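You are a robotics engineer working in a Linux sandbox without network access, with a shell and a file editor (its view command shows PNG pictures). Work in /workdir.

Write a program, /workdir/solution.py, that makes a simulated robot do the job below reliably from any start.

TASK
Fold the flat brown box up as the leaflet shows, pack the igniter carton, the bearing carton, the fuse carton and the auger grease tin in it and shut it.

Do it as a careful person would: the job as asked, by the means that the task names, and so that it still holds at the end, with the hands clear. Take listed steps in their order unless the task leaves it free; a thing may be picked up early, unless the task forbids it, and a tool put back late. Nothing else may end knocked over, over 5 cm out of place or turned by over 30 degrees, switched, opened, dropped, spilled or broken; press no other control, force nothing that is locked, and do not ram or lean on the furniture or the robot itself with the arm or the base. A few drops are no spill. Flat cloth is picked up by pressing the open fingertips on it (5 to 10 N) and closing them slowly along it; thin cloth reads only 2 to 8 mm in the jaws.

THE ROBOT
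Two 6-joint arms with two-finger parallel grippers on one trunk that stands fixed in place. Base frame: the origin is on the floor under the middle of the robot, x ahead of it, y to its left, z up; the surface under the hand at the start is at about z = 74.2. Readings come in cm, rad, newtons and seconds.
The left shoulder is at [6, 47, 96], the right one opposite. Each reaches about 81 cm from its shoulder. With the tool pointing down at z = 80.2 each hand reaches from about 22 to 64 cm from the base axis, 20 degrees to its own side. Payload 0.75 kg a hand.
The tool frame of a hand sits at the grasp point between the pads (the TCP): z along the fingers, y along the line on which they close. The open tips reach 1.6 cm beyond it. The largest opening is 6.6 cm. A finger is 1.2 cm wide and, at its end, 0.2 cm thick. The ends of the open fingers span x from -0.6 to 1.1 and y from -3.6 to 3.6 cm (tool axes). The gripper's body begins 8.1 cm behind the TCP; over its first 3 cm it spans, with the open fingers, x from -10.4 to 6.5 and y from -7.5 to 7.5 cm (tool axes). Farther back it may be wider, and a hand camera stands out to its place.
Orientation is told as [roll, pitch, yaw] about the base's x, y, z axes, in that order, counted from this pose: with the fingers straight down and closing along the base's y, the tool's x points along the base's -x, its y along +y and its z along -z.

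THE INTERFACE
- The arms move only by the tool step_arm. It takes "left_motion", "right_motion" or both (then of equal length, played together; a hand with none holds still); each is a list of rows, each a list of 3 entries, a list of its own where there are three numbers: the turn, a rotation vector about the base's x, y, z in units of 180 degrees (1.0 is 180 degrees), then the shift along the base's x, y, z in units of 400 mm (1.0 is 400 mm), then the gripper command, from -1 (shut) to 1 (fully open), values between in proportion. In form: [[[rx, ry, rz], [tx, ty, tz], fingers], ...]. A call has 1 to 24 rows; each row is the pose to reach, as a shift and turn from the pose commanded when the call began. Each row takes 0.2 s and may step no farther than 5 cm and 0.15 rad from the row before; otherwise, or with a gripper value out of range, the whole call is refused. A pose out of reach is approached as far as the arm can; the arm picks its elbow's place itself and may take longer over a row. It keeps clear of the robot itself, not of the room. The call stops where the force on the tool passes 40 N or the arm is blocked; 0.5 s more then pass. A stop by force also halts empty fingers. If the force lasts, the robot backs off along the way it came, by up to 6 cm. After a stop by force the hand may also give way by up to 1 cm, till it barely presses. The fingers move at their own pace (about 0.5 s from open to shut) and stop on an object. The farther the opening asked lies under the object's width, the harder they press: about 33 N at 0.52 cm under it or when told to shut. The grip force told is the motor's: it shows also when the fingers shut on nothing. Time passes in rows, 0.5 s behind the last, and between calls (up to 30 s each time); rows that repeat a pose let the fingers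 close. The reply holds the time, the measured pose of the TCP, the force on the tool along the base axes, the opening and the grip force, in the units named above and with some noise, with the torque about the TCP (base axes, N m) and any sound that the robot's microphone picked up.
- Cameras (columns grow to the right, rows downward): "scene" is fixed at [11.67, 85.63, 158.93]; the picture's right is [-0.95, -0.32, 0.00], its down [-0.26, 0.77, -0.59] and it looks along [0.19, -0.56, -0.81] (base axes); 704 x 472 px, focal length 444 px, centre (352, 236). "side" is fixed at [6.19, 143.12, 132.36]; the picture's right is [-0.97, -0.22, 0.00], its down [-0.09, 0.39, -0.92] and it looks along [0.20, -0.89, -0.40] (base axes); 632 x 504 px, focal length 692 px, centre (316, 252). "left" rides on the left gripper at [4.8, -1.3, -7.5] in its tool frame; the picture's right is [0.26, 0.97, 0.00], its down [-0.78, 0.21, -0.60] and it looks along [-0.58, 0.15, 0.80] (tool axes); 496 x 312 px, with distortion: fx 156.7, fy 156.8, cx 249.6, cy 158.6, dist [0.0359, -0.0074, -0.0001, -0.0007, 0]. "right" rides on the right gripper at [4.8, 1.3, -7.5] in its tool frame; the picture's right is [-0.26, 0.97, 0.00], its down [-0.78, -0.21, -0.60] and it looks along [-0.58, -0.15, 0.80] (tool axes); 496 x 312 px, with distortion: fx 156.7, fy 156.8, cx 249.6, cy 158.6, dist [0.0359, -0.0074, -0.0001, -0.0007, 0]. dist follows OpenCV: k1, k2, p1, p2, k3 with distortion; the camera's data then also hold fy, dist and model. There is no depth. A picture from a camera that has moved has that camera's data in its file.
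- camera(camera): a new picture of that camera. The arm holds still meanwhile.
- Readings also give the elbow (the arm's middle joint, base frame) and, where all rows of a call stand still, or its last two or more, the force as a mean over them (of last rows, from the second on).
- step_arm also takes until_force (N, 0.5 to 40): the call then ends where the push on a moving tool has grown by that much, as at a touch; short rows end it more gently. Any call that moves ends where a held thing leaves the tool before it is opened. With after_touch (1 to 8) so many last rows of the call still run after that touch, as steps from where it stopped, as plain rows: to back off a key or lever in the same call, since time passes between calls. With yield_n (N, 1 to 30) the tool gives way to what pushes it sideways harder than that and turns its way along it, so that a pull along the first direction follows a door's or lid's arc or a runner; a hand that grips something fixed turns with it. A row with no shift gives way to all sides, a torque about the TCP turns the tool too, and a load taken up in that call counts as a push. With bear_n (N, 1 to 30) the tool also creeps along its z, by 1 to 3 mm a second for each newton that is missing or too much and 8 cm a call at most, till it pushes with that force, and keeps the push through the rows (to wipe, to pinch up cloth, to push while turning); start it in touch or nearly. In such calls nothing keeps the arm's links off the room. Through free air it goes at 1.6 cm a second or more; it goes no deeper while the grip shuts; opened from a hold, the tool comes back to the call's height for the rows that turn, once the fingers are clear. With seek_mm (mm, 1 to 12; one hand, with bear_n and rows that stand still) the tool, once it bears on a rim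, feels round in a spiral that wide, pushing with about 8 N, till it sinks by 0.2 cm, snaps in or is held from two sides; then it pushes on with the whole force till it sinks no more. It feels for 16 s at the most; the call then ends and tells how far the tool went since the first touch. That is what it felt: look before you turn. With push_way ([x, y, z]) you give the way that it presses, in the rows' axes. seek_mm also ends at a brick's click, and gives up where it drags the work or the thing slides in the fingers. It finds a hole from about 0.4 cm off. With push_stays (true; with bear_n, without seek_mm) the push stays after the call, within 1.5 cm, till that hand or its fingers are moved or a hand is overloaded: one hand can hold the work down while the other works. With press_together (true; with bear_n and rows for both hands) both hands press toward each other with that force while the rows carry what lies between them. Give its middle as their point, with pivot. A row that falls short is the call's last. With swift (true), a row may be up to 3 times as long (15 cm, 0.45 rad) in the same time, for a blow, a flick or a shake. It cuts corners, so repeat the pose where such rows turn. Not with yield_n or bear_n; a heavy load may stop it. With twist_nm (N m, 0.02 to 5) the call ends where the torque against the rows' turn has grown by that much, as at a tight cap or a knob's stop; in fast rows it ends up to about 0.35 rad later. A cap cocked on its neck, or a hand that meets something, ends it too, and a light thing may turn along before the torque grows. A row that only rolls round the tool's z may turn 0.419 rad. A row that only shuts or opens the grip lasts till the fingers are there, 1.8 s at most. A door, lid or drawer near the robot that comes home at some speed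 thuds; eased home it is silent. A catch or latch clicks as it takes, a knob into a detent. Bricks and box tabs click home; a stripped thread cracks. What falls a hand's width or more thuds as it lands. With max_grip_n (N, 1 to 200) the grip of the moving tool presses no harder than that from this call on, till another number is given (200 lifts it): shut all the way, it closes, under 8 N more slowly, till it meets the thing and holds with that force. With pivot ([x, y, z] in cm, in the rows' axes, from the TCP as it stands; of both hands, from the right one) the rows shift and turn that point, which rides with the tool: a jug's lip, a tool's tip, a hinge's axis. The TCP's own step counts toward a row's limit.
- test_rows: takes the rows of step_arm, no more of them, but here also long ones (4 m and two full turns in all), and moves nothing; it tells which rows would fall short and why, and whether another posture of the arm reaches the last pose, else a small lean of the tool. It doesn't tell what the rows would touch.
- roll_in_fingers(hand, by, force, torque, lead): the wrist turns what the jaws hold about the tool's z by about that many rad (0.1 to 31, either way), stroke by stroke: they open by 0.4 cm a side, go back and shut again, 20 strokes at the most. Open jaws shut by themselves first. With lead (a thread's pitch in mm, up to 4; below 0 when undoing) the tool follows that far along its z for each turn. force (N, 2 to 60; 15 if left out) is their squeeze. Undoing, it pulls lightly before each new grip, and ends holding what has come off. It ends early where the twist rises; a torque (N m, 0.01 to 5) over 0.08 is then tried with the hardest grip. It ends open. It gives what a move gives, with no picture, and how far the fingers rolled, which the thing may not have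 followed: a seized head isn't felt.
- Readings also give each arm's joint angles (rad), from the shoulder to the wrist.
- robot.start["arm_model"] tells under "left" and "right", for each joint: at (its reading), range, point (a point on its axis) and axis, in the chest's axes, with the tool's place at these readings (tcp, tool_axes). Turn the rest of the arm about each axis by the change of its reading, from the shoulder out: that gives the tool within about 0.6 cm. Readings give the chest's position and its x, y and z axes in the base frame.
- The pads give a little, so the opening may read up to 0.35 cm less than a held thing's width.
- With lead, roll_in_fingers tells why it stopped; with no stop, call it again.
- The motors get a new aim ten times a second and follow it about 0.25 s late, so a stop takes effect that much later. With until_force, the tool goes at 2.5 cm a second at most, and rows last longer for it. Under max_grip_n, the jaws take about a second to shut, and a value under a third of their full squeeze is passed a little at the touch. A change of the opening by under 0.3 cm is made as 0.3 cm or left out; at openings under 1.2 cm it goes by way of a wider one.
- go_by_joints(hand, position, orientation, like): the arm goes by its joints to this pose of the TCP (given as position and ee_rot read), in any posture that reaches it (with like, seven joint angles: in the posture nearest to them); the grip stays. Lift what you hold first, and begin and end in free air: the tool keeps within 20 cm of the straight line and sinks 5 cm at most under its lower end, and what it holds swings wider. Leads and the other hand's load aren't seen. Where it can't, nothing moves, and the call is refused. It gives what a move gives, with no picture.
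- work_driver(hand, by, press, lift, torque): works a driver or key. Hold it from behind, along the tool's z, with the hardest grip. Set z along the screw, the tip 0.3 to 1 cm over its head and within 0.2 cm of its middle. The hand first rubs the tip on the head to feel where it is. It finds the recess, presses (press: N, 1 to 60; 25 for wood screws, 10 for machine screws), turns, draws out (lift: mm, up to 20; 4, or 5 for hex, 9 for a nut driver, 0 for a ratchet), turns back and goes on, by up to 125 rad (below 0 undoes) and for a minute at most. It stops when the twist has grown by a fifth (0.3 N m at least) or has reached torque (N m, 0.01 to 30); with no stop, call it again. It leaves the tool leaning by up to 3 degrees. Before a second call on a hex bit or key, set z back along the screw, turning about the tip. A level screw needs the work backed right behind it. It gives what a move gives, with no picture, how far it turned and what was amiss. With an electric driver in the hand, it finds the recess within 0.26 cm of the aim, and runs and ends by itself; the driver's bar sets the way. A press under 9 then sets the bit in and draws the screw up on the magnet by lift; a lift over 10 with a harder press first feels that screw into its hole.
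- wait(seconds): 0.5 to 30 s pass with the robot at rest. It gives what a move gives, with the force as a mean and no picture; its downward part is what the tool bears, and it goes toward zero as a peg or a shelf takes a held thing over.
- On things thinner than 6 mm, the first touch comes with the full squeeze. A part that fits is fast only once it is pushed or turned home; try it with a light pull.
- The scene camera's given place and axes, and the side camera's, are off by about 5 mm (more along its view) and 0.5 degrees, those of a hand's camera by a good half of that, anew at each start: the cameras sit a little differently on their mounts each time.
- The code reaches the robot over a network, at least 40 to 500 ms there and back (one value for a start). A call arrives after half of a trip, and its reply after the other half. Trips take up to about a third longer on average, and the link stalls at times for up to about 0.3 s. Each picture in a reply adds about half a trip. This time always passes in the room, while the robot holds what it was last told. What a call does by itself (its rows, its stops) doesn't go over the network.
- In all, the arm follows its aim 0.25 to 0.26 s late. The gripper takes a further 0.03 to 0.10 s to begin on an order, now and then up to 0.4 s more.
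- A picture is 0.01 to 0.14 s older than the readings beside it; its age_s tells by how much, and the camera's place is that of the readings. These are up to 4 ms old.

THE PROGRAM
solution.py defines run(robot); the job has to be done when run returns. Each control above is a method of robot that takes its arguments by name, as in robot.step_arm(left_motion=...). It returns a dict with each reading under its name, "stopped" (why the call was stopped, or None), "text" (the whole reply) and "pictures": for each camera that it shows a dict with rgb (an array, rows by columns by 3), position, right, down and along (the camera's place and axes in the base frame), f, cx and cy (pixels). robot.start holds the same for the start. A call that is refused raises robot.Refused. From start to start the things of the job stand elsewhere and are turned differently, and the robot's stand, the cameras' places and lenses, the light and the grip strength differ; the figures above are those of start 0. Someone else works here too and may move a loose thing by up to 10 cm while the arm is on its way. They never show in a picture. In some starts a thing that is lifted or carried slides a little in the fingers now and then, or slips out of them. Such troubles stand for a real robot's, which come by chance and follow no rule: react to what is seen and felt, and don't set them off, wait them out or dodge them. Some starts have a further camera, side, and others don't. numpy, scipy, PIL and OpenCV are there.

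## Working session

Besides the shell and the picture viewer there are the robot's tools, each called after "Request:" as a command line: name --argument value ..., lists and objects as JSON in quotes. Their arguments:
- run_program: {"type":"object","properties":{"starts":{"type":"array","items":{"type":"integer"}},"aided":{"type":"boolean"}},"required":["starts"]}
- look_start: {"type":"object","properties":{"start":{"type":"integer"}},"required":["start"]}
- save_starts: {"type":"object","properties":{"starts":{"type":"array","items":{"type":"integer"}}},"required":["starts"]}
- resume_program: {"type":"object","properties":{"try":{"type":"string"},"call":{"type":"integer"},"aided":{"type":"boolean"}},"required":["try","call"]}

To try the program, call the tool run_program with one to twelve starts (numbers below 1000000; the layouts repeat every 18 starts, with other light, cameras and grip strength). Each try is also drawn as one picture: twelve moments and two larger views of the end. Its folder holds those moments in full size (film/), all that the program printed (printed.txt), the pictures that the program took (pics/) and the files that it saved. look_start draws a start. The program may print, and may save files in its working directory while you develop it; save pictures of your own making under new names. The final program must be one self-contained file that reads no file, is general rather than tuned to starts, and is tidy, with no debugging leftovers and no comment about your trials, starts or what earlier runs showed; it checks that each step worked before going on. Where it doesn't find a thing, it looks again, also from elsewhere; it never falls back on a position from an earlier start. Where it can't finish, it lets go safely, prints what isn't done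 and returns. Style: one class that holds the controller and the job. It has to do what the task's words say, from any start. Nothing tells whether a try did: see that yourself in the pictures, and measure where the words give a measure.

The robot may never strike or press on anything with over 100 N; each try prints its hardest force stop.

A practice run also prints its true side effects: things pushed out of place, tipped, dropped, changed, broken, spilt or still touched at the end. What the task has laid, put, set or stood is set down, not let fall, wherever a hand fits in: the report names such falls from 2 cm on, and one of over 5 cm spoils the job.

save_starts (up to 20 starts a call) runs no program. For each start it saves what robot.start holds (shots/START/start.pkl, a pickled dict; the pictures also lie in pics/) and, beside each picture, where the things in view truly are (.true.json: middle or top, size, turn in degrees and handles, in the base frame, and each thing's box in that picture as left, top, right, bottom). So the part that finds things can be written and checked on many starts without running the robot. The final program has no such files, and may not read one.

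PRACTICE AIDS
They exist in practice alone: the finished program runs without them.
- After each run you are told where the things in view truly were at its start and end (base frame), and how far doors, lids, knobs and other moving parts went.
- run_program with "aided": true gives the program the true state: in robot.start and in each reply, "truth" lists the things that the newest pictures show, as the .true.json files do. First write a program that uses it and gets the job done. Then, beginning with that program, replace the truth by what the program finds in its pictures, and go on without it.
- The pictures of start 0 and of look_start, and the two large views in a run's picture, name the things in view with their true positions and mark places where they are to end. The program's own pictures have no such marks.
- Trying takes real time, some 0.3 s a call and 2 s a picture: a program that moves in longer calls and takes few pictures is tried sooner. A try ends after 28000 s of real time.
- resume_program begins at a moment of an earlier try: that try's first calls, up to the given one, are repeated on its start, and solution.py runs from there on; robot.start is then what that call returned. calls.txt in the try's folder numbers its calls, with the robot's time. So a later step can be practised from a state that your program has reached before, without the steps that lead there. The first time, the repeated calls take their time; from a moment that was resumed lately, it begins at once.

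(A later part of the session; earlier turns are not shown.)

```bash
cd /workdir && ls && wc -l src/*.py && cat src/2_sight.py
```

```text
L.sh
__pycache__
build.py
cal0.py
cal1.py
cal2.py
core.py
ctl.py
dev.py
dry.py
e1.py
ed.py
ev.pkl
ev.py
exp.py
fits.pkl
full.py
gd.py
geo.py
goods.py
gs.py
gt.pkl
gt.py
job.py
lib.py
mont.py
old
old_full.py
pics
plot.py
runs
safe_1.py
shim.py
shots
showfit.py
sight.py
solution.py
src
src_071
start0
summ.py
sysid.py
t.py
t1.py
t2.py
t3.py
t4.py
t5.py
t6.py
t7.py
t8.py
t9.py
tx.py
vis0.py
wb.py
wb2.py
  106 src/0_head.py
  259 src/1_arms.py
  312 src/2_sight.py
  269 src/3_goods.py
  164 src/4_sides.py
  161 src/5_front.py
  187 src/6_lid.py
   55 src/9_tail.py
 1513 total
class Part:
    # ---------------------------------------------------------------- cameras
    def new_camera(self, name, picture):
        """A camera's mount, and which of the errors to be measured are its own and its arm's."""
        arm = self.arms.get(name)
        p, R = self.forward(arm, arm.q)[:2] if arm else (np.zeros(3), np.eye(3))
        u, _, vt = np.linalg.svd(np.column_stack([picture[k] for k in ('right', 'down', 'along')]))
        doubt = np.r_[[.7] * 3, np.radians([.6] * 3)]
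        if arm:
            doubt = np.r_[doubt / 2, [.15] * 3, np.radians([1.5, 1, 1, 3, 2, 3])]
        first = sum(len(camera.doubt) for camera in self.cameras.values())
        return SimpleNamespace(name=name, arm=arm, place=R.T @ (picture['position'] - p), axes=R.T @ u @ vt,
                               doubt=doubt, errors=first + np.arange(len(doubt)), gains=np.ones(3))

    def balance(self, name, picture):
        """Take a camera's colour cast out, by the blue of the table."""
        view = self.new_view(name, picture)
        rgb = self.from_above(view, view.rgb, (45, 8), 24, 0, 0.5)[0]
        tones = np.log(rgb[rgb.max(2) > 70] + 8)
        if len(tones) > 300:
            warmth = tones[:, 0] - tones[:, 2]
            table = np.median((tones - tones[:, 1:2])[warmth < np.percentile(warmth, 4) + 0.12], 0)
            view.camera.gains = np.exp(np.clip(TABLE_TONE - table, -0.1, 0.1))

    def new_view(self, name, picture):
        """A picture without distortion. Its sign is 1 on card, -1 off it and 0 where that can't be told."""
        K = np.array([[picture['f'], 0, picture['cx'] - .5], [0, picture.get('fy', picture['f']), picture['cy'] - .5], Z])
        camera = self.cameras[name]
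        rgb = (picture['rgb'] * camera.gains).astype(np.float32)
        if 'dist' in picture:
            rgb = cv2.undistort(rgb, K, np.array(picture['dist'], float))
        rgb = cv2.GaussianBlur(rgb, (0, 0), 0.8)
        red, green, blue = np.log(rgb + 8).transpose(2, 0, 1)
        a, b, light = red - green, green - blue, rgb.max(2)
        card = (light > 40) & (b > 0.13) & (b < 0.8) & (a > 0.03) & (a < b + 0.1)
        other = ~card & (a + b < 0.2) & (light > np.where(a + b < -0.12, 45, 85))
        view = SimpleNamespace(camera=camera, q=camera.arm.q if camera.arm else None, K=K, rgb=rgb, nudge=np.zeros(6),
                               warmth=rgb[..., 0] - rgb[..., 2], sign=card.astype(np.float32) - other)
        for arm in () if camera.arm else self.arms.values():
            p, R = self.true_pose(arm)
            joints = [arm.points[1], arm.elbow, p - 20 * R[:, 2], p - 13 * R[:, 2]]
            links = np.vstack([np.linspace(a, b, 15) for a, b in zip(joints, joints[1:])])
            for pixel, depth in zip(*self.project(view, links)):
                if depth > 15:
                    cv2.circle(view.sign, pixel.astype(int).tolist(), int(4.2 * K[0, 0] / depth), 0, -1)
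        return view

    def views(self, *names):
        return [self.new_view(name, self.call('camera', camera=name)['pictures'][name]) for name in names or self.cameras]

    def view_pose(self, view, change=0):
        camera, error = view.camera, self.errors[view.camera.errors] + change
        p, R = camera.place + error[:3], turn(error[3:6]) @ camera.axes
        if camera.arm:
            P, Q, _ = self.forward(camera.arm, view.q + error[9:])
            p, R = P + error[6:9] + Q @ p, Q @ R
        return p + R @ view.nudge[:3], R @ turn(view.nudge[3:])

    def project(self, view, points, pose=None):
        p, R = pose or self.view_pose(view)
        seen = (points - p) @ R @ view.K.T
        return seen[..., :2] / np.maximum(seen[..., 2:], 0.5), seen[..., 2]

    def from_above(self, view, image, centre, half, height, cell):
        """What a picture shows on a level square about centre, and where each cell of it is."""
        steps = np.arange(-half, half + cell / 2, cell)
        x, y = np.meshgrid(centre[0] + steps, centre[1] + steps)
        pixels, depth = self.project(view, np.dstack([x, y, np.full_like(x, TABLE + height)]))
        pixels[depth < 1] = -9
        return cv2.remap(image, pixels.astype(np.float32), None, cv2.INTER_LINEAR), np.dstack([x, y])

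    # ---------------------------------------------------------------- the box's model
    @property
    def origin(self):
        return vec(*self.box[:2], TABLE)

    @property
    def axes(self):
        return rot(Z, self.box[2])

    def angle(self, name):
        return self.box[STATE.index(name)]

    def expect(self, name, value, doubt):
        self.box[STATE.index(name)], self.doubt[STATE.index(name)] = value, doubt

    def outline(self, corners):
        """Points along a panel's edges: u, v, the edge's direction and whether it is clear of the corners."""
        points = []
        for a, b in zip(corners, np.roll(corners, -1, 0)):
            steps = np.linspace(0, 1, int(np.linalg.norm(b - a) / 0.55) + 2)[:-1]
            points += [(*(a + s * (b - a)), *unit(b - a), s > 0) for s in steps]
        return np.array(points)

    def shape(self, box):
        """Where the edge points of all panels are in the room, and their panels' axes."""
        frames = {'floor': (rot(Z, box[2]), vec(box[0], box[1], TABLE + CARD / 2))}
        for (name, parent, crease, way, _), angle in zip(PANELS[1:], box[3:]):
            (R, t), Q, crease = frames[parent], rot(vec(way[1], -way[0], 0), angle), vec(*crease, 0)
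            frames[name] = R @ Q, t + R @ (crease - Q @ crease)
        R, t = (np.array(part)[self.owner] for part in zip(*frames.values()))
        return t + R[:, :, 0] * self.plain[:, :1] + R[:, :, 1] * self.plain[:, 1:2], R

    def silhouette(self, view, points, R, pose=None):
        pixels, depth = self.project(view, points[:, None] + vec(-.5, .5)[:, None] * CARD * R[:, None, :, 2], pose)
        mask = np.zeros(view.sign.shape, np.uint8)
        pixels, ahead = np.round(pixels * 4).astype(np.int32), depth.min(1) > 0.5
        for i in range(len(PANELS)):
            corners = pixels[ahead & (self.owner == i)].reshape(-1, 2)
            if len(corners):
                cv2.fillConvexPoly(mask, cv2.convexHull(corners), 1, shift=2)
        return mask

    def edges(self, view, points, R, reach):
        """Match the model's silhouette to card edges within reach pixels.

        Gives the matched points' numbers, their offsets to the card's face, and slopes whose product with
        a point in the camera's axes is its distance from its edge in pixels. Notes in the view which points
        the picture bears out (1) or gainsays (-1)."""
        pose = self.view_pose(view)
        along = R[:, :, 0] * self.plain[:, 2:3] + R[:, :, 1] * self.plain[:, 3:4]
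        out = np.cross(along, points - pose[0])
        out *= np.sign(np.sum(out * np.cross(along, R[:, :, 2]), 1))[:, None]
        face = CARD / 2 * np.sign(np.sum(out * R[:, :, 2], 1))[:, None] * R[:, :, 2]
        pixels, depth = self.project(view, points + face, pose)
        normal = (out @ pose[1])[:, :2]
        normal /= np.linalg.norm(normal, axis=1, keepdims=True) + 1e-9

        def profile(image, steps, border=0):
            at = (pixels[:, None] + steps[:, None] * normal[:, None]).astype(np.float32)
            return cv2.remap(image, at, None, cv2.INTER_LINEAR, borderValue=border)

        covered = profile(self.silhouette(view, points, R, pose), vec(-4, 2, 4, 6), 1)
        exposed = covered[:, 1:].max(1) == 0
        exposed &= (depth > 3) & (self.plain[:, 4] > 0)
        steps = np.arange(-reach - 4, reach + 4.1, 0.5)
        warmth, sign = profile(view.warmth, steps), profile(view.sign, steps)
        inside, outside = profile(view.sign, vec(-3, 3)).T
        view.verdict = exposed * covered[:, 0] * np.where(inside * outside < -0.8, np.sign(inside), -1. * (inside * outside > 0.8))
        ray = points - pose[0]
        behind = pose[0][0] + ray[:, 0] * (pose[0][2] - TABLE) / np.maximum(-ray[:, 2], 1)
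        view.verdict[(behind < self.table_edge + 1.5) & (outside > 0)] = 0
        drop = warmth[:, 7:-9] - warmth[:, 9:-7]
        peak = np.zeros(drop.shape, bool)
        peak[:, 1:-1] = (drop[:, 1:-1] >= drop[:, :-2]) & (drop[:, 1:-1] > drop[:, 2:])
        peak &= (sign[:, 3:-13] > .9) & (sign[:, 14:-2] < -.9) & (sign[:, 16:] < -.9)
        score = drop * peak / (1 + (steps[8:-8] / reach) ** 2)
        which = np.flatnonzero(exposed & (score.max(1) > 3))
        best = score[which].argmax(1)
        before, top, after = (drop[which, best + k] for k in (-1, 0, 1))
        offset = steps[8:-8][best] + (before - after) / (before - 2 * top + after) / 4 - 0.15
        found = pixels[which] + offset[:, None] * normal[which]
        lines = np.column_stack([normal[which], -np.sum(normal[which] * found, 1)])
        return which, face[which], lines @ view.K / depth[which, None]

    def adjust(self, views, expected, reaches, tune):
        """Fit the box's state, and with tune the cameras' and arms' errors too, to the edges in views."""
        free = np.flatnonzero(self.doubt)
        tuned = slice(len(free), len(free) + len(self.errors))
        firmness = block_diag(np.diag(self.doubt[free] ** -2), np.linalg.inv(self.error_doubt),
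                              *[np.diag(np.r_[[.06] * 3, [.002] * 3] ** -2)] * len(views))
        prior = np.r_[expected[free], self.errors, np.zeros(6 * len(views))]
        for reach in reaches:
            points, R = self.shape(self.box)
            moves = np.array([self.shape(self.box + .01 * e)[0] - points for e in np.eye(len(STATE))[free]]) / .01
            rows, gaps = [], []
            for i, view in enumerate(views):
                which, face, slopes = self.edges(view, points, R, reach)
                p, Q = self.view_pose(view)
                seen = (points[which] + face - p) @ Q
                J, twist = np.zeros((len(which), len(prior))), -np.hstack([slopes, np.cross(seen, slopes)])
                J[:, :len(free)] = np.sum(moves[:, which] * (slopes @ Q.T), 2).T
                for k, change in zip(view.camera.errors, 1e-4 * np.eye(len(view.camera.errors))) if tune else ():
                    moved, turned = self.view_pose(view, change)
                    J[:, tuned.start + k] = twist @ np.r_[(moved - p) @ Q, rotvec(Q.T @ turned)] / 1e-4
                J[:, tuned.stop + 6 * i:][:, :6] = twist
                rows.append(J)
                gaps.append(np.sum(slopes * seen, 1))
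            J, gap = np.vstack(rows), np.concatenate(gaps)
            now = np.concatenate([self.box[free], self.errors] + [view.nudge for view in views])
            step = np.zeros(len(now))
            for scale in reach / vec(2, 4, 6, 6):
                weight = 0.25 / (scale ** 2 + (gap + J @ step) ** 2)
                spread = np.linalg.inv((J.T * weight) @ J + firmness)
                step = -spread @ (J.T @ (weight * gap) + firmness @ (now - prior))
            now += step
            self.box[free], self.errors = now[:len(free)], now[tuned]
            for view, nudge in zip(views, now[tuned.stop:].reshape(-1, 6)):
                view.nudge = nudge
        self.doubt[free] = np.sqrt(np.diag(spread))[:len(free)]
        self.error_doubt = (spread + spread.T)[tuned, tuned] / 2
        for hand, arm in self.arms.items():
            arm.shift, arm.offset = np.split(self.errors[self.cameras[hand].errors[6:]], [3])

    def slide_into_place(self, views, expected):
        """Search about a state in coarse steps for the silhouette that covers most card and least else."""
        poses = [self.view_pose(view) for view in views]
        free = np.flatnonzero(self.doubt > np.r_[.7, .7, [3] * (len(STATE) - 2)])

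        def rated(box):
            points, R = self.shape(box)
            cover = sum(cv2.sumElems(v.sign * self.silhouette(v, points, R, pose))[0] for v, pose in zip(views, poses))
            return SimpleNamespace(worth=cover - 40 * np.sum(((box - expected)[free] / self.doubt[free]) ** 2), box=box, expected=expected)

        ways = list(np.diag(self.doubt)[free])
        for a, b in (('back', 'lid'), ('front', 'inner')):
            if STATE.index(a) in free and STATE.index(b) in free:
                ways.append(self.doubt[STATE.index(a)] * (np.equal(STATE, a) - 1.25 * np.equal(STATE, b)))
        best = rated(expected.copy())
        for size in (1, 1, .5, .5, .25, .25, .12, .12):
            for way in ways:
                best = max([best] + [rated(best.box + size * k * way) for k in (-2, -1, 1, 2)], key=lambda trial: trial.worth)
        return best

    def borne_out(self, views, *names):
        """The share of the silhouette (of the named panels) that the pictures confirm."""
        mine = np.isin(self.owner, [i for i, panel in enumerate(PANELS) if panel[0] in names or not names])
        verdicts = np.array([view.verdict[mine] for view in views])
        return np.sum(verdicts > 0) / (np.sum(verdicts != 0) + 3)

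    def fit(self, views, tune=False):
        """Bring the box's state up to date. It may be as expected or as last seen, and it may have been moved."""
        expected, doubt, errors = self.box.copy(), self.doubt.copy(), (self.errors, self.error_doubt)
        doubt[3:] = np.where(doubt[3:] > 0, np.hypot(doubt[3:], 2), 0)
        unchanged = np.where((doubt > 3) & (np.abs(self.last_seen - expected) > 15), self.last_seen, expected)
        unchanged[:3] = expected[:3]
        for off in (vec(1, 1, 3), vec(5, 5, 12)):
            self.doubt = np.r_[np.maximum(doubt[:3], off), doubt[3:]]
            best = self.slide_into_place(views, expected)
            if np.any(unchanged != expected):
                other = self.slide_into_place(views, unchanged)
                best = other if other.worth > best.worth + 60 else best
            self.box = best.box
            self.adjust(views, best.expected, (12, 8, 5, 3, 3), tune)
            if self.borne_out(views) > 0.7:
                self.last_seen = self.box.copy()
                return True
            self.errors, self.error_doubt = errors
            for view in views:
                view.nudge = np.zeros(6)
        self.box, self.doubt = expected, doubt
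        return False

    def find_blank(self, views):
        """Search the whole table for the flat blank, and take a first measure of the arms' errors on it."""
        signs, places = zip(*(self.from_above(view, view.sign, (40, 20), 60, CARD, 1.) for view in views))
        best = (-np.inf,)
        for yaw in range(-180, 180, 4):
            pattern = np.zeros((81, 81), np.float32)
            for panel in PANELS:
                cv2.fillPoly(pattern, [np.round(np.array(panel[4]) @ rot(Z, yaw)[:2, :2].T + 40).astype(np.int32)], 1)
            pattern = 1.5 * pattern - 0.5 * cv2.dilate(pattern, np.ones((7, 7)))
            _, score, _, (column, row) = cv2.minMaxLoc(cv2.filter2D(sum(signs), -1, pattern, borderType=cv2.BORDER_CONSTANT))
            best = max(best, (score, *places[0][row, column], yaw))
        self.box[:3], self.doubt[:3] = best[1:], (4, 4, 8)
        self.adjust(views, self.box.copy(), (26, 22, 18, 14, 10, 7, 5, 3, 3), True)
        return self.borne_out(views) > 0.7

    # ---------------------------------------------------------------- seeing the goods and the table
    def sightings(self, view, name, centre, half, rise):
        """Misfit, x, y and yaw of the tin's green lid, or of a label told by its brightness or by the colour round it."""
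        height, size, cell = GOODS[name][2], GOODS[name][3:], 0.12
        rgb, places = self.from_above(view, view.rgb, centre, half, rise + height, cell)
        red, green, blue = rgb.transpose(2, 0, 1) + 8
        image = cv2.morphologyEx(green - np.maximum(red, blue) if name == TIN else rgb.min(2), cv2.MORPH_CLOSE, np.ones((5, 5)))
        masks = [(image > level, 1.1) for level in (range(12, 70, 6) if name == TIN else range(90, 250, 10))]
        if name != TIN:
            tint = {'igniter carton': red / green, 'bearing carton': blue / red, 'fuse carton': green / blue}[name]
            masks += [((tint < level) & (green > 30), 0.8) for level in np.geomspace(1.1, 1.55, 6)]
        for mask, most in masks:
            for contour in cv2.findContours(mask.astype(np.uint8), cv2.RETR_LIST, cv2.CHAIN_APPROX_NONE)[0]:
                middle, sides, yaw = cv2.minAreaRect(contour)
                if min(sides) * cell < 1.5:
                    continue
                full = cv2.contourArea(contour) / np.prod(sides)
                misfit = np.abs(np.sort(sides)[::-1] * cell - size).sum() + 4 * abs(full - (0.785 if name == TIN else 0.95))
                if misfit > most:
                    continue
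                rings = (np.round(middle + (contour[:, 0] - middle) * k).astype(int).clip(0, len(rgb) - 1) for k in (1.12, 0.8))
                (r, g, b), label = (np.median(rgb[ring[:, 1], ring[:, 0]], 0) for ring in rings)
                rimmed = {'igniter carton': r > 1.12 * g, 'bearing carton': b > 1.04 * r, 'fuse carton': g > 1.1 * b and r < 1.3 * g}
                if name == TIN or rimmed[name] and max(r, g, b) > 55 and label.min() > max(90, 0.7 * label.max(), min(r, g, b) + 10):
                    yield (misfit, *(places[0, 0] + cell * np.array(middle)), yaw + 90 * (sides[1] > sides[0]))

    def find_good(self, views, name, centre, half, rise=0.):
        """Where a thing lies (x, y, yaw) by the view that shows it best, or None."""
        found = [(misfit + np.linalg.norm(self.view_pose(view)[0] - (x, y, TABLE)) / 40, x, y, yaw)
                 for view in views for misfit, x, y, yaw in self.sightings(view, name, centre, half, rise)]
        return np.array(min(found)[1:]) if found else None

    def map_table(self, views):
        """Note the outlines of the table's top and of the leaflet's foot."""
        top, paper = 0, 0
        for view in views:
            rgb, places = self.from_above(view, view.rgb, (45, 0), 60, 0, 0.5)
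            red, green, blue = rgb.transpose(2, 0, 1)
            top += 1 * ((blue > 1.08 * red) & (blue > 1.02 * green) & (blue > 60))
            paper += 1 * ((red > 0.97 * blue) & (red < 1.3 * blue) & (red > 120))

        def hull(mask):
            mask = cv2.morphologyEx(mask.astype(np.uint8), cv2.MORPH_OPEN, np.ones((7, 7)))
            contours = cv2.findContours(mask, cv2.RETR_EXTERNAL, cv2.CHAIN_APPROX_SIMPLE)[0]
            column, row = cv2.convexHull(max(contours, key=cv2.contourArea, default=np.int32([[[-1, -1]]])))[:, 0].T
            return places[row, column].astype(np.float32)

        self.table = hull(top > 1)
        self.table_edge = self.table[:, 0].min()
        self.leaflet = hull((paper > top) & (places[..., 0] > 42) & (places[..., 1] > -20) & (places[..., 1] < 55))

    def inside(self, polygon, points):
        """How far each point lies inside a polygon."""
        return np.array([cv2.pointPolygonTest(np.float32(polygon), (float(p[0]), float(p[1])), True) for p in points])
```

```bash
cd /workdir && cat gt.py && cat gs.py && cat gd.py && cat ed.py && cat build.py && cat shim.py
```

```text
from gd import *
import safe_1, multiprocessing as mp
s=job()
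def one(f):
    v=view_of(s,f); o=[]
    for name in GOODS:
        a=min(safe_1.BoxPacker.sightings(s,v,name,(42,-12),38,0),default=None); b=min(s.sightings(v,name,(42,-12),38,0),default=None)
        o.append((f,name,a,b))
    return o
if __name__=='__main__':
    fs=[f for d in sorted(glob.glob('runs/07[12]*')) for f in sorted(glob.glob(d+'/pics/*_right.png'))]
    print(len(fs)); cv2.setNumThreads(1)
    R=sum(mp.Pool(4).map(one,fs,8),[]); pickle.dump(R,open('gt.pkl','wb'))
    for name in GOODS:
        r=[x for x in R if x[1]==name]
        d=np.array([np.r_[np.hypot(a[1]-b[1],a[2]-b[2]),abs((a[3]-b[3]+45)%90-45)] for _,_,a,b in r if a and b])
        print(name,'both',len(d),'old only',sum(bool(a and not b) for _,_,a,b in r),'new only',sum(bool(b and not a) for _,_,a,b in r),np.percentile(d,[50,95,100],axis=0).T.ravel())
from gd import *
s=job(); R=pickle.load(open('gt.pkl','rb')); ims=[]; seen=set()
for f,name,a,b in R:
    if bool(b)!=bool(a):
        tag='new' if b else 'OLD'; b=b or a
        key=(f.split('/')[1],name,round(b[1]),round(b[2]))
        if key in seen: continue
        seen.add(key)
        v=view_of(s,f); rgb,_=s.from_above(v,v.rgb,b[1:3],7,GOODS[name][2],.1); rgb=rgb.astype('u1').copy()
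        cv2.polylines(rgb,[np.round((s.footprint(name,vec(*b[1:]))-b[1:3])*10+70).astype(np.int32)],True,(0,255,0)); cv2.putText(rgb,tag+name[:4]+' %.1f'%b[0],(2,12),0,.4,(255,0,255)); ims.append(rgb)
while len(ims)%7: ims.append(ims[0]*0)
Image.fromarray(np.vstack([np.hstack(ims[i:i+7]) for i in range(0,len(ims),7)])).save('pics/a.png')
import sys,json,pickle,glob
sys.path.insert(0,'/workdir')
from dev import *
from PIL import Image
def job(n=4):
    s=Dev(SimpleNamespace(start=pickle.load(open(f'/workdir/shots/{n}/start.pkl','rb')))); s.out=sys.stdout; return s
def view_of(s,f):
    d=json.load(open(f[:-4]+'.json')); d['rgb']=np.array(Image.open(f).convert('RGB'))
    v=s.new_view(f[:-4].split('_')[-1],d); v.pose=(np.array(d['position']),np.column_stack([d[k] for k in('right','down','along')])); return v
Dev.view_pose=lambda s,v,c=0:v.pose
"""ed.py: rep(file, old, new) helper"""
import glob
def rep(key,old,new):
    f=glob.glob(f'/workdir/src/{key}*.py')[0]; s=open(f).read()
    assert s.count(old)==1,(s.count(old),old)
    open(f,'w').write(s.replace(old,new))
def fn(key,name,new):
    """replace a whole method"""
    import re
    f=glob.glob(f'/workdir/src/{key}*.py')[0]; s=open(f).read()
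    m=re.search(r'^    def %s\(.*?(?=^    def |^    # ---|^    @|\Z)'%name,s,re.S|re.M); assert m,name
    tail='\n' if m.end()<len(s) else ''
    open(f,'w').write(s[:m.start()]+(new.strip('\n')+'\n'+tail if new.strip() else '')+s[m.end():])
import glob,re
parts=[open(f).read() for f in sorted(glob.glob('/workdir/src/*.py'))]
s=parts[0].replace('class Part:','class BoxPacker:').rstrip()+'\n'
for p in parts[1:]: s+='\n'+p.split('class Part:\n',1)[1].rstrip()+'\n'
s+='\n\ndef run(robot):\n    BoxPacker(robot).run()\n'
open('/workdir/full.py','w').write(s)
import sys; sys.path.insert(0,'/workdir')
from dev import *
def run(robot):
    Dev(robot).dev('auto').everything()
```

```bash
cd /workdir && cat src/0_head.py src/1_arms.py
```

```text
import re
from contextlib import suppress
from types import SimpleNamespace

import cv2
import numpy as np
from scipy.linalg import block_diag

HANDS = ('left', 'right')
X, Y, Z = np.eye(3)
JOINTS = [0, 1, 3, 4, 5, 6]
STIFFNESS = np.array([180., 280, 280, 60, 110, 20])
OPEN = 6.6
TABLE = 74.2
CARD = 0.3
TABLE_TONE = np.array([-0.14, 0, 0.13])
GOODS_GRIP = 9
FIRM = 10.5
TIN = 'auger grease tin'
# Length, width and height of each thing to pack, and the length and width of its label or lid.
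GOODS = {'igniter carton': (11.0, 3.2, 2.2, 10.0, 2.7), 'bearing carton': (4.6, 4.6, 2.0, 4.1, 3.6),
         'fuse carton': (6.2, 3.8, 2.0, 5.8, 3.2), TIN: (4.8, 4.8, 2.1, 4.8, 4.8)}
# Where each goes in the box.
SLOTS = {'igniter carton': (-2.7, 4.6, 0), 'bearing carton': (5.9, 3.7, 0), 'fuse carton': (-3.5, -3, 0), TIN: (4, -3, 0)}


def vec(*a):
    return np.array(a, float)


def unit(v):
    return np.asarray(v, float) / np.linalg.norm(v)


def turn(rotvec):
    return cv2.Rodrigues(np.asarray(rotvec, float))[0]


def rotvec(R):
    return cv2.Rodrigues(R)[0].ravel()


def rot(axis, degrees):
    return turn(unit(axis) * np.radians(degrees))


def cs(degrees):
    return np.cos(np.radians(degrees)), np.sin(np.radians(degrees))


def tool(yaw, lean_y=0, lean_x=0):
    """Fingers down and turned by yaw, then swung to point toward +y, then toward +x."""
    return rot(Y, -lean_x) @ rot(X, lean_y) @ rot(Z, yaw) @ np.diag([-1., 1, -1])


def changed(way, **values):
    return SimpleNamespace(**{**vars(way), **values})


def mirrored(half):
    return half + [(-u, v) for u, v in half[::-1]]


def blank():
    """The blank's panels: name, parent, a point on the crease, the way out from it, and the outline."""
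    panels = [('floor', None, (0, 0), (0, 0), mirrored([(10.15, -9.15), (10.15, 9.15)])),
              ('front', 'floor', (0, -9.15), (0, -1), mirrored([(10.3, -14.05), (10.3, -9.15)])),
              ('rim', 'front', (0, -14.05), (0, -1), mirrored([(9.85, -14.73), (9.85, -14.05)])),
              ('inner', 'rim', (0, -14.73), (0, -1), mirrored([(3.8, -19.3), (4.05, -19.6), (7.25, -19.6), (7.5, -19.3), (9.53, -19.3), (9.85, -14.73)])),
              ('back', 'floor', (0, 9.15), (0, 1), mirrored([(10.3, 9.15), (10.3, 14.09)])),
              ('lid', 'back', (0, 14.09), (0, 1), mirrored([(9.67, 14.09), (9.67, 31.4)])),
              ('flap', 'lid', (0, 31.4), (0, 1), mirrored([(9.1, 31.4), (8.1, 35.4)]))]
    for m, end in ((1, 'far '), (-1, 'near ')):
        for name, parent, crease, way, outline in (
                ('side', 'floor', (10.15, 0), (1, 0), [(10.15, -8.8), (15.08, -8.8), (15.08, 8.8), (10.15, 8.8)]),
                ('front ear', end + 'side', (0, -8.8), (0, -1), [(10.45, -8.8), (10.45, -14.7), (13.85, -14.7), (14.87, -12.85), (14.87, -8.8)]),
                ('back ear', end + 'side', (0, 8.8), (0, 1), [(10.45, 8.8), (14.87, 8.8), (14.87, 12.7), (13.85, 14.53), (10.45, 14.53)]),
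                ('wing', 'lid', (9.67, 0), (1, 0), [(9.67, 14.6), (11, 15.2), (12.5, 16.9), (13.8, 19.3), (13.8, 29.1), (9.67, 30.7)])):
            panels.append((end + name, parent, np.multiply(crease, (m, 1)), np.multiply(way, (m, 1)), np.multiply(outline, (m, 1))[::m]))
    return panels


PANELS = blank()
STATE = ['x', 'y', 'yaw'] + [panel[0] for panel in PANELS[1:]]


class Trouble(Exception):
    """A step cannot be done."""


class Part:
    def __init__(self, robot):
        self.robot = robot
        self.reply = robot.start
        self.arms = {hand: self.new_arm(hand) for hand in HANDS}
        self.carrying, self.clicks = False, 0
        self.cameras = {}
        for name, picture in robot.start['pictures'].items():
            self.cameras[name] = self.new_camera(name, picture)
        self.error_doubt = np.diag(np.concatenate([camera.doubt for camera in self.cameras.values()]) ** 2)
        self.errors = np.zeros(len(self.error_doubt))
        outlines = [self.outline(np.array(panel[4], float)) for panel in PANELS]
        self.owner = np.concatenate([[i] * len(points) for i, points in enumerate(outlines)])
        self.plain = np.vstack(outlines)
        self.box, self.doubt, self.last_seen = np.zeros((3, len(STATE)))
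        self.goods, self.table_edge, self.overbend = {}, 23, 147
class Part:
    # ---------------------------------------------------------------- arm model
    def new_arm(self, hand):
        model = self.robot.start['arm_model'][hand]
        chest = np.array(self.robot.start['chest position'])
        u, _, vt = np.linalg.svd(np.array(model['tool_axes']).T)
        arm = SimpleNamespace(
            hand=hand, zero=np.array(model['at'])[JOINTS], limits=np.array(model['range'])[JOINTS],
            points=np.array(model['point'])[JOINTS] + chest, axes=np.array([unit(model['axis'][j]) for j in JOINTS]),
            tcp=np.array(model['tcp']) + chest, tool=u @ vt, offset=np.zeros(6), shift=np.zeros(3),
            slack=np.zeros(6), bias=np.zeros(6), push=np.zeros(3), touch=np.zeros(3), grip=OPEN,
            doubt=np.diag(np.r_[[.5] * 3, [.02] * 3, np.radians([.15, .5, .4, .2, .2, .2])] ** 2))
        self.read(arm)
        p, R = self.forward(arm, arm.q)[:2]
        arm.aim, arm.goal = (p + Z, R), arm.q
        return arm

    def read(self, arm):
        arm.q = np.array(self.reply[arm.hand + '_joint angles'])[JOINTS]
        arm.force = np.array(self.reply[arm.hand + '_ft_force'])
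        arm.width, arm.elbow = self.reply[arm.hand + '_grip_width'], np.array(self.reply[arm.hand + '_elbow'])

    def forward(self, arm, q):
        """Tool position, tool axes and Jacobian at these joint angles."""
        R, t, axes, points = np.eye(3), np.zeros(3), [], []
        for axis, point, angle in zip(arm.axes, arm.points, q - arm.zero):
            axes.append(R @ axis)
            points.append(R @ point + t)
            Q = turn(axis * angle)
            t, R = t + R @ (point - Q @ point), R @ Q
        p = R @ arm.tcp + t
        return p, R @ arm.tool, np.vstack([np.cross(axes, p - np.array(points)).T, np.array(axes).T])

    def inverse(self, arm, p, R, q):
        """Joint angles near q for a tool pose, and what is left of the error in cm."""
        weight = vec(1, 1, 1, 20, 20, 20)
        for _ in range(80):
            P, Q, J = self.forward(arm, q)
            error = weight * np.r_[p - P, rotvec(R @ Q.T)]
            if np.abs(error).max() < 2e-3:
                break
            J = J * weight[:, None]
            step = np.linalg.solve(J.T @ J + 0.05 * np.eye(6), J.T @ error)
            q = q + step * min(1, 0.3 / np.abs(step).max())
        return q, np.abs(error).max()

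    def true_pose(self, arm, q=None):
        p, R, _ = self.forward(arm, (arm.q if q is None else q) + arm.offset)
        return p + arm.shift, R

    def joints_for(self, arm, p, R, near=None):
        """Motor angles that put the real tool at a pose, or None where that is out of reach."""
        if near is None:
            wrist = p - 20 * R[:, 2] - arm.points[1]
            seed = vec(np.arctan2(wrist[1], wrist[0]) * np.sign(arm.axes[0, 2]), 0.5, 1.2, 0, 1.4, 0)
            twist = self.forward(arm, seed)[1].T @ R
            seed[5] = np.arctan2(twist[1, 0], twist[0, 0]) * np.sign(arm.axes[5] @ arm.tool[:, 2])
        else:
            seed = near + arm.offset
        q, error = self.inverse(arm, p - arm.shift, R, seed)
        q = q - arm.offset
        if near is None:
            q[5] = (q[5] + np.pi) % (2 * np.pi) - np.pi
        inside = np.all((q > arm.limits[:, 0] + 0.03) & (q < arm.limits[:, 1] - 0.03))
        return q if inside and error < 0.05 and q[2] > 0.3 and q[4] > 0.12 else None

    def lag(self, arm, q):
        """How far the motors' aim has to lead the joints, for gravity and friction."""
        p, R, _ = self.forward(arm, q)
        out = [np.hypot(*(p - back * R[:, 2] - arm.points[1])[:2]) for back in (20, 11)]
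        load = 2.75 * np.sin(q[1] + 0.197) + 0.043 * out[0] + 0.093 * out[1]
        friction = vec(.15, .13 * load, .48, .18, .22, .17)
        return arm.bias + np.radians(vec(0, -.15 * load, -.3, 0, .1, 0) + arm.slack * friction)

    def learn(self, arm, moved):
        """Kalman update of the commanded pose and the joints' sag from a stop in free air."""
        aimed = self.inverse(arm, *arm.aim, arm.q)[0]
        _, R, J = self.forward(arm, aimed)
        J[3:] = R.T @ J[3:]
        H = np.hstack([-np.linalg.inv(J), np.eye(6)])
        noise = np.radians([.1, .25, .25, .2, .2, .2]) * np.where(moved, 1, [2, 6, 3, 2, 2, 2])
        P = arm.doubt + np.diag(np.r_[[.02] * 3, [.0005] * 3, np.radians([.05, .15, .15, .1, .1, .1])] ** 2)
        gain = P @ H.T @ np.linalg.inv(H @ P @ H.T + np.diag(noise ** 2))
        change = gain @ (aimed - arm.q - self.lag(arm, arm.q))
        arm.doubt = (np.eye(12) - gain @ H) @ P
        arm.aim = (arm.aim[0] + change[:3], arm.aim[1] @ turn(change[3:6]))
        arm.bias = arm.bias + change[6:]

    # ---------------------------------------------------------------- moving
    def waypoint(self, point, R, grip=None, push=(0, 0, 0), touch=1.6 * Z):
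        """The hand's point touch, by default that between its fingertips, at a point in the box's frame."""
        R = self.axes @ R
        return SimpleNamespace(p=self.origin + self.axes @ vec(*point) - R @ touch, R=R, touch=touch, grip=grip,
                               push=self.axes @ vec(*push), q=None)

    def spot(self, point, R, side=None, width=0., grip=None, push=(0, 0, 0)):
        """A waypoint for the lowest corner of a fingertip; side names the finger by the way in which it lies."""
        y = 0 if side is None else np.sign(R[:, 1] @ side) * width / 2
        return self.waypoint(point, R, grip, push, vec(-0.6 * np.clip(R[2, 0] * 10, -1, 1), y, 1.6))

    def grasp(self, point, along, across, grip=None, push=(0, 0, 0)):
        """A waypoint by the way that the fingers point and the way that they close."""
        z = unit(along)
        y = unit(across - z * (across @ z))
        return self.waypoint(point, np.column_stack([np.cross(y, z), y, z]), grip, push)

    def here(self, hand, shift=(0, 0, 0), grip=None):
        """A waypoint at the hand's present goal, shifted along the base axes, with no push."""
        arm = self.arms[hand]
        p, R = self.true_pose(arm, arm.goal)
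        return SimpleNamespace(p=p + shift, R=R, touch=arm.touch, grip=grip, push=np.zeros(3), q=None)

    def plan(self, ways, step, swing):
        """Joint angles, grip, push and contact point of each hand for each row."""
        rows = {h: [] for h in ways}
        state = {h: (self.arms[h].goal, self.arms[h].grip, self.arms[h].push, self.arms[h].touch) for h in ways}
        for i in range(max(map(len, ways.values()))):
            ends = {h: way[min(i, len(way) - 1)] for h, way in ways.items()}
            starts = {h: self.true_pose(self.arms[h], state[h][0]) for h in ways}
            count = 1
            for h, end in ends.items():
                angle = np.linalg.norm(rotvec(end.R @ starts[h][1].T))
                if end.q is not None:
                    angle = max(angle, np.abs(end.q - state[h][0]).max())
                count = max(count, int(max(np.linalg.norm(end.p - starts[h][0]) / step, angle / swing)) + 1)
            for h, end in ends.items():
                (q0, grip, push, touch), (p, R) = state[h], starts[h]
                q, w = q0, rotvec(end.R @ R.T)
                for f in np.arange(1, count + 1) / count:
                    if end.q is not None:
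                        q = q0 + f * (end.q - q0)
                    else:
                        Q = turn(w * f) @ R
                        tip = (1 - f) * (p + R @ end.touch) + f * (end.p + end.R @ end.touch)
                        q = self.joints_for(self.arms[h], tip - Q @ end.touch, Q, q)
                    if q is None:
                        raise Trouble(f'the {h} hand cannot reach {end.p.round(1)}')
                    rows[h].append((q, grip if end.grip is None else end.grip, push + f * (end.push - push), end.touch))
                state[h] = rows[h][-1]
        return rows

    def wind_up(self, arm):
        """How far each joint yields under the arm's push."""
        _, R, J = self.forward(arm, arm.goal + arm.offset)
        return J.T @ np.r_[arm.push, np.cross(R @ arm.touch, arm.push)] / 100 / STIFFNESS

    def motor_angles(self, arm):
        """Where the motors have to aim for the arm to stand at its goal and exert its push."""
        return arm.goal + self.lag(arm, arm.goal) + self.wind_up(arm)

    def aim_for(self, arm, q, grip, push, touch):
        """The next row. Friction is made up for along a joint's motion, or along a firm push where it hardly moves."""
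        step = q - arm.goal
        arm.goal, arm.grip, arm.push, arm.touch = q, grip, push, touch
        arm.slack = np.clip(arm.slack + step / 0.002, -1, 1)
        if np.linalg.norm(push) > FIRM:
            arm.slack = np.where(np.abs(step) < 0.012, np.clip(self.wind_up(arm) / 0.005, -1, 1), arm.slack)
        return self.forward(arm, self.motor_angles(arm))[:2] + (grip,)

    def move(self, left=None, right=None, step=3., swing=0.12, dwell=1, free=(), **options):
        """Play waypoints on one or both hands. Hands named in free end in free air."""
        ways = {h: w if isinstance(w, list) else [w] for h, w in zip(HANDS, (left, right)) if w is not None}
        plan = self.plan(ways, step, swing)
        arms = [self.arms[h] for h in ways]
        before = [arm.q for arm in arms]
        aims = [[self.aim_for(arm, *row) for row in plan[arm.hand] + plan[arm.hand][-1:] * dwell] for arm in arms]
        self.play([dict(zip(ways, row)) for row in zip(*aims)], options)
        for arm, q in zip(arms, before):
            if arm.hand in free:
                self.learn(arm, (np.abs(arm.slack) > 0.99) & ((arm.q - q) * arm.slack > 0.004))
                arm.goal = arm.q

    def play(self, aims, options):
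        """Send aims to the motors. Card that merely shifts between the jaws doesn't end the motion."""
        while aims:
            rows, last = [], {h: self.arms[h].aim for h in aims[0]}
            for i, row in enumerate(aims):
                gaps = {h: (row[h][0] - p, rotvec(row[h][1] @ R.T)) for h, (p, R, *_) in last.items()}
                count = 1 + int(max(max(np.linalg.norm(d) / 4.9, np.linalg.norm(w) / 0.147) for d, w in gaps.values()))
                rows += [(i + int(f == 1), {h: (last[h][0] + f * d, turn(f * w) @ last[h][1], row[h][2])
                                            for h, (d, w) in gaps.items()}) for f in np.arange(1, count + 1) / count]
                last = row
            rows = rows[:24]
            motions = {}
            for h in last:
                p0, R0 = self.arms[h].aim
                motions[h + '_motion'] = [[(rotvec(R @ R0.T) / np.pi).tolist(), ((p - p0) / 40).tolist(),
                                           float(np.clip(grip / 3.3 - 1, -1, 1))] for p, R, grip in (r[h] for _, r in rows)]
            text = self.call('step_arm', **motions, **options)['text']
            slipped = re.search(r'stopped in row (\d+).*held thing left', text)
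            short = [float(cm) + 15 * float(rad) for cm, rad in re.findall(r'short by ([\d.]+) cm and ([\d.]+) rad', text)]
            if self.reply['stopped']:
                for arm in self.arms.values():
                    arm.aim = self.forward(arm, arm.q)[:2]
                    arm.doubt[:6, :6] += np.diag([.05] * 3 + [.0001] * 3)
                if not slipped or self.carrying:
                    for arm in self.arms.values():
                        arm.goal, arm.push = arm.q, np.zeros(3)
                    raise Trouble(self.reply['stopped'])
                idle = {h: (*self.forward(arm, self.motor_angles(arm))[:2], arm.grip) for h, arm in self.arms.items()}
                aims = [{**idle, **row} for row in aims[max(0, rows[int(slipped[1]) - 1][0] - 1):]]
                continue
            for h, (p, R, _) in rows[-1][1].items():
                self.arms[h].aim = (p, R)
                self.arms[h].doubt[:6, :6] += bool(short) * np.diag([1.] * 3 + [.001] * 3)
            if max(short, default=0) > 1.5 + max(np.linalg.norm(self.arms[h].push) for h in last) / 10:
                for h in last:
                    self.arms[h].goal, self.arms[h].push = self.arms[h].q, np.zeros(3)
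                raise Trouble('a hand fell short of its aim')
            aims = aims[rows[-1][0]:]

    def call(self, name, **arguments):
        self.reply = getattr(self.robot, name)(**arguments)
        self.clicks += str(self.reply.get('heard')).count('click')
        if 'left_joint angles' in self.reply:
            for arm in self.arms.values():
                self.read(arm)
        return self.reply

    def raised(self, way, rise, grip=None):
        return changed(way, p=way.p + rise * Z, push=np.zeros(3), grip=grip, q=None)

    def travel(self, left=None, right=None, height=9., **options):
        """Rise till the fingertips are height over the table, swing over and sink to the waypoints."""
        ways = {}
        for hand, way in zip(HANDS, (left, right)):
            if way is not None:
                now, level = self.here(hand), TABLE + height + 1.6
                over = self.raised(way, max(0, level - way.p[2]), way.grip)
                over.q = self.joints_for(self.arms[hand], over.p, over.R)
                if over.q is None:
                    raise Trouble(f'the {hand} hand cannot reach {over.p.round(1)}')
                ways[hand] = [self.raised(now, max(0, level - now.p[2])), over, way]
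        self.move(**ways, step=4, swing=0.14, free=list(ways), **options)

    def approach(self, ways, gaps=(4, 1.5, 0.6), height=9., **options):
        """Come to just over the waypoints that ways() gives, in stages that each correct the aim, with a look on the way."""
        for _ in range(4):
            before = ways()
            self.travel(**{h: self.raised(w, gaps[0], w.grip) for h, w in before.items()}, height=height, **options)
            self.look(glance=True)
            if all(np.linalg.norm(w.p - before[h].p) < 1.2 for h, w in ways().items()):
                break
        for gap in gaps[1:]:
            self.move(**{h: self.raised(w, gap) for h, w in ways().items()}, free=list(before))

    def tip(self, hand):
        """Where a hand's point of contact is, in the box's frame."""
        p, R = self.true_pose(self.arms[hand])
        return self.axes.T @ (p + R @ self.arms[hand].touch - self.origin)

    def anchored(self, hand, way):
        """A waypoint's posture and push, at the place where the hand has come to rest."""
        return changed(way, p=self.origin + self.axes @ self.tip(hand) - way.R @ way.touch - 0.03 * Z)

    def bear(self, **ways):
        """Set fingertips down softly, then push as the waypoints say from where they came to rest."""
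        self.move(**{h: changed(w, push=6 * unit(w.push)) for h, w in ways.items()})
        self.move(**{h: self.anchored(h, w) for h, w in ways.items()})
```

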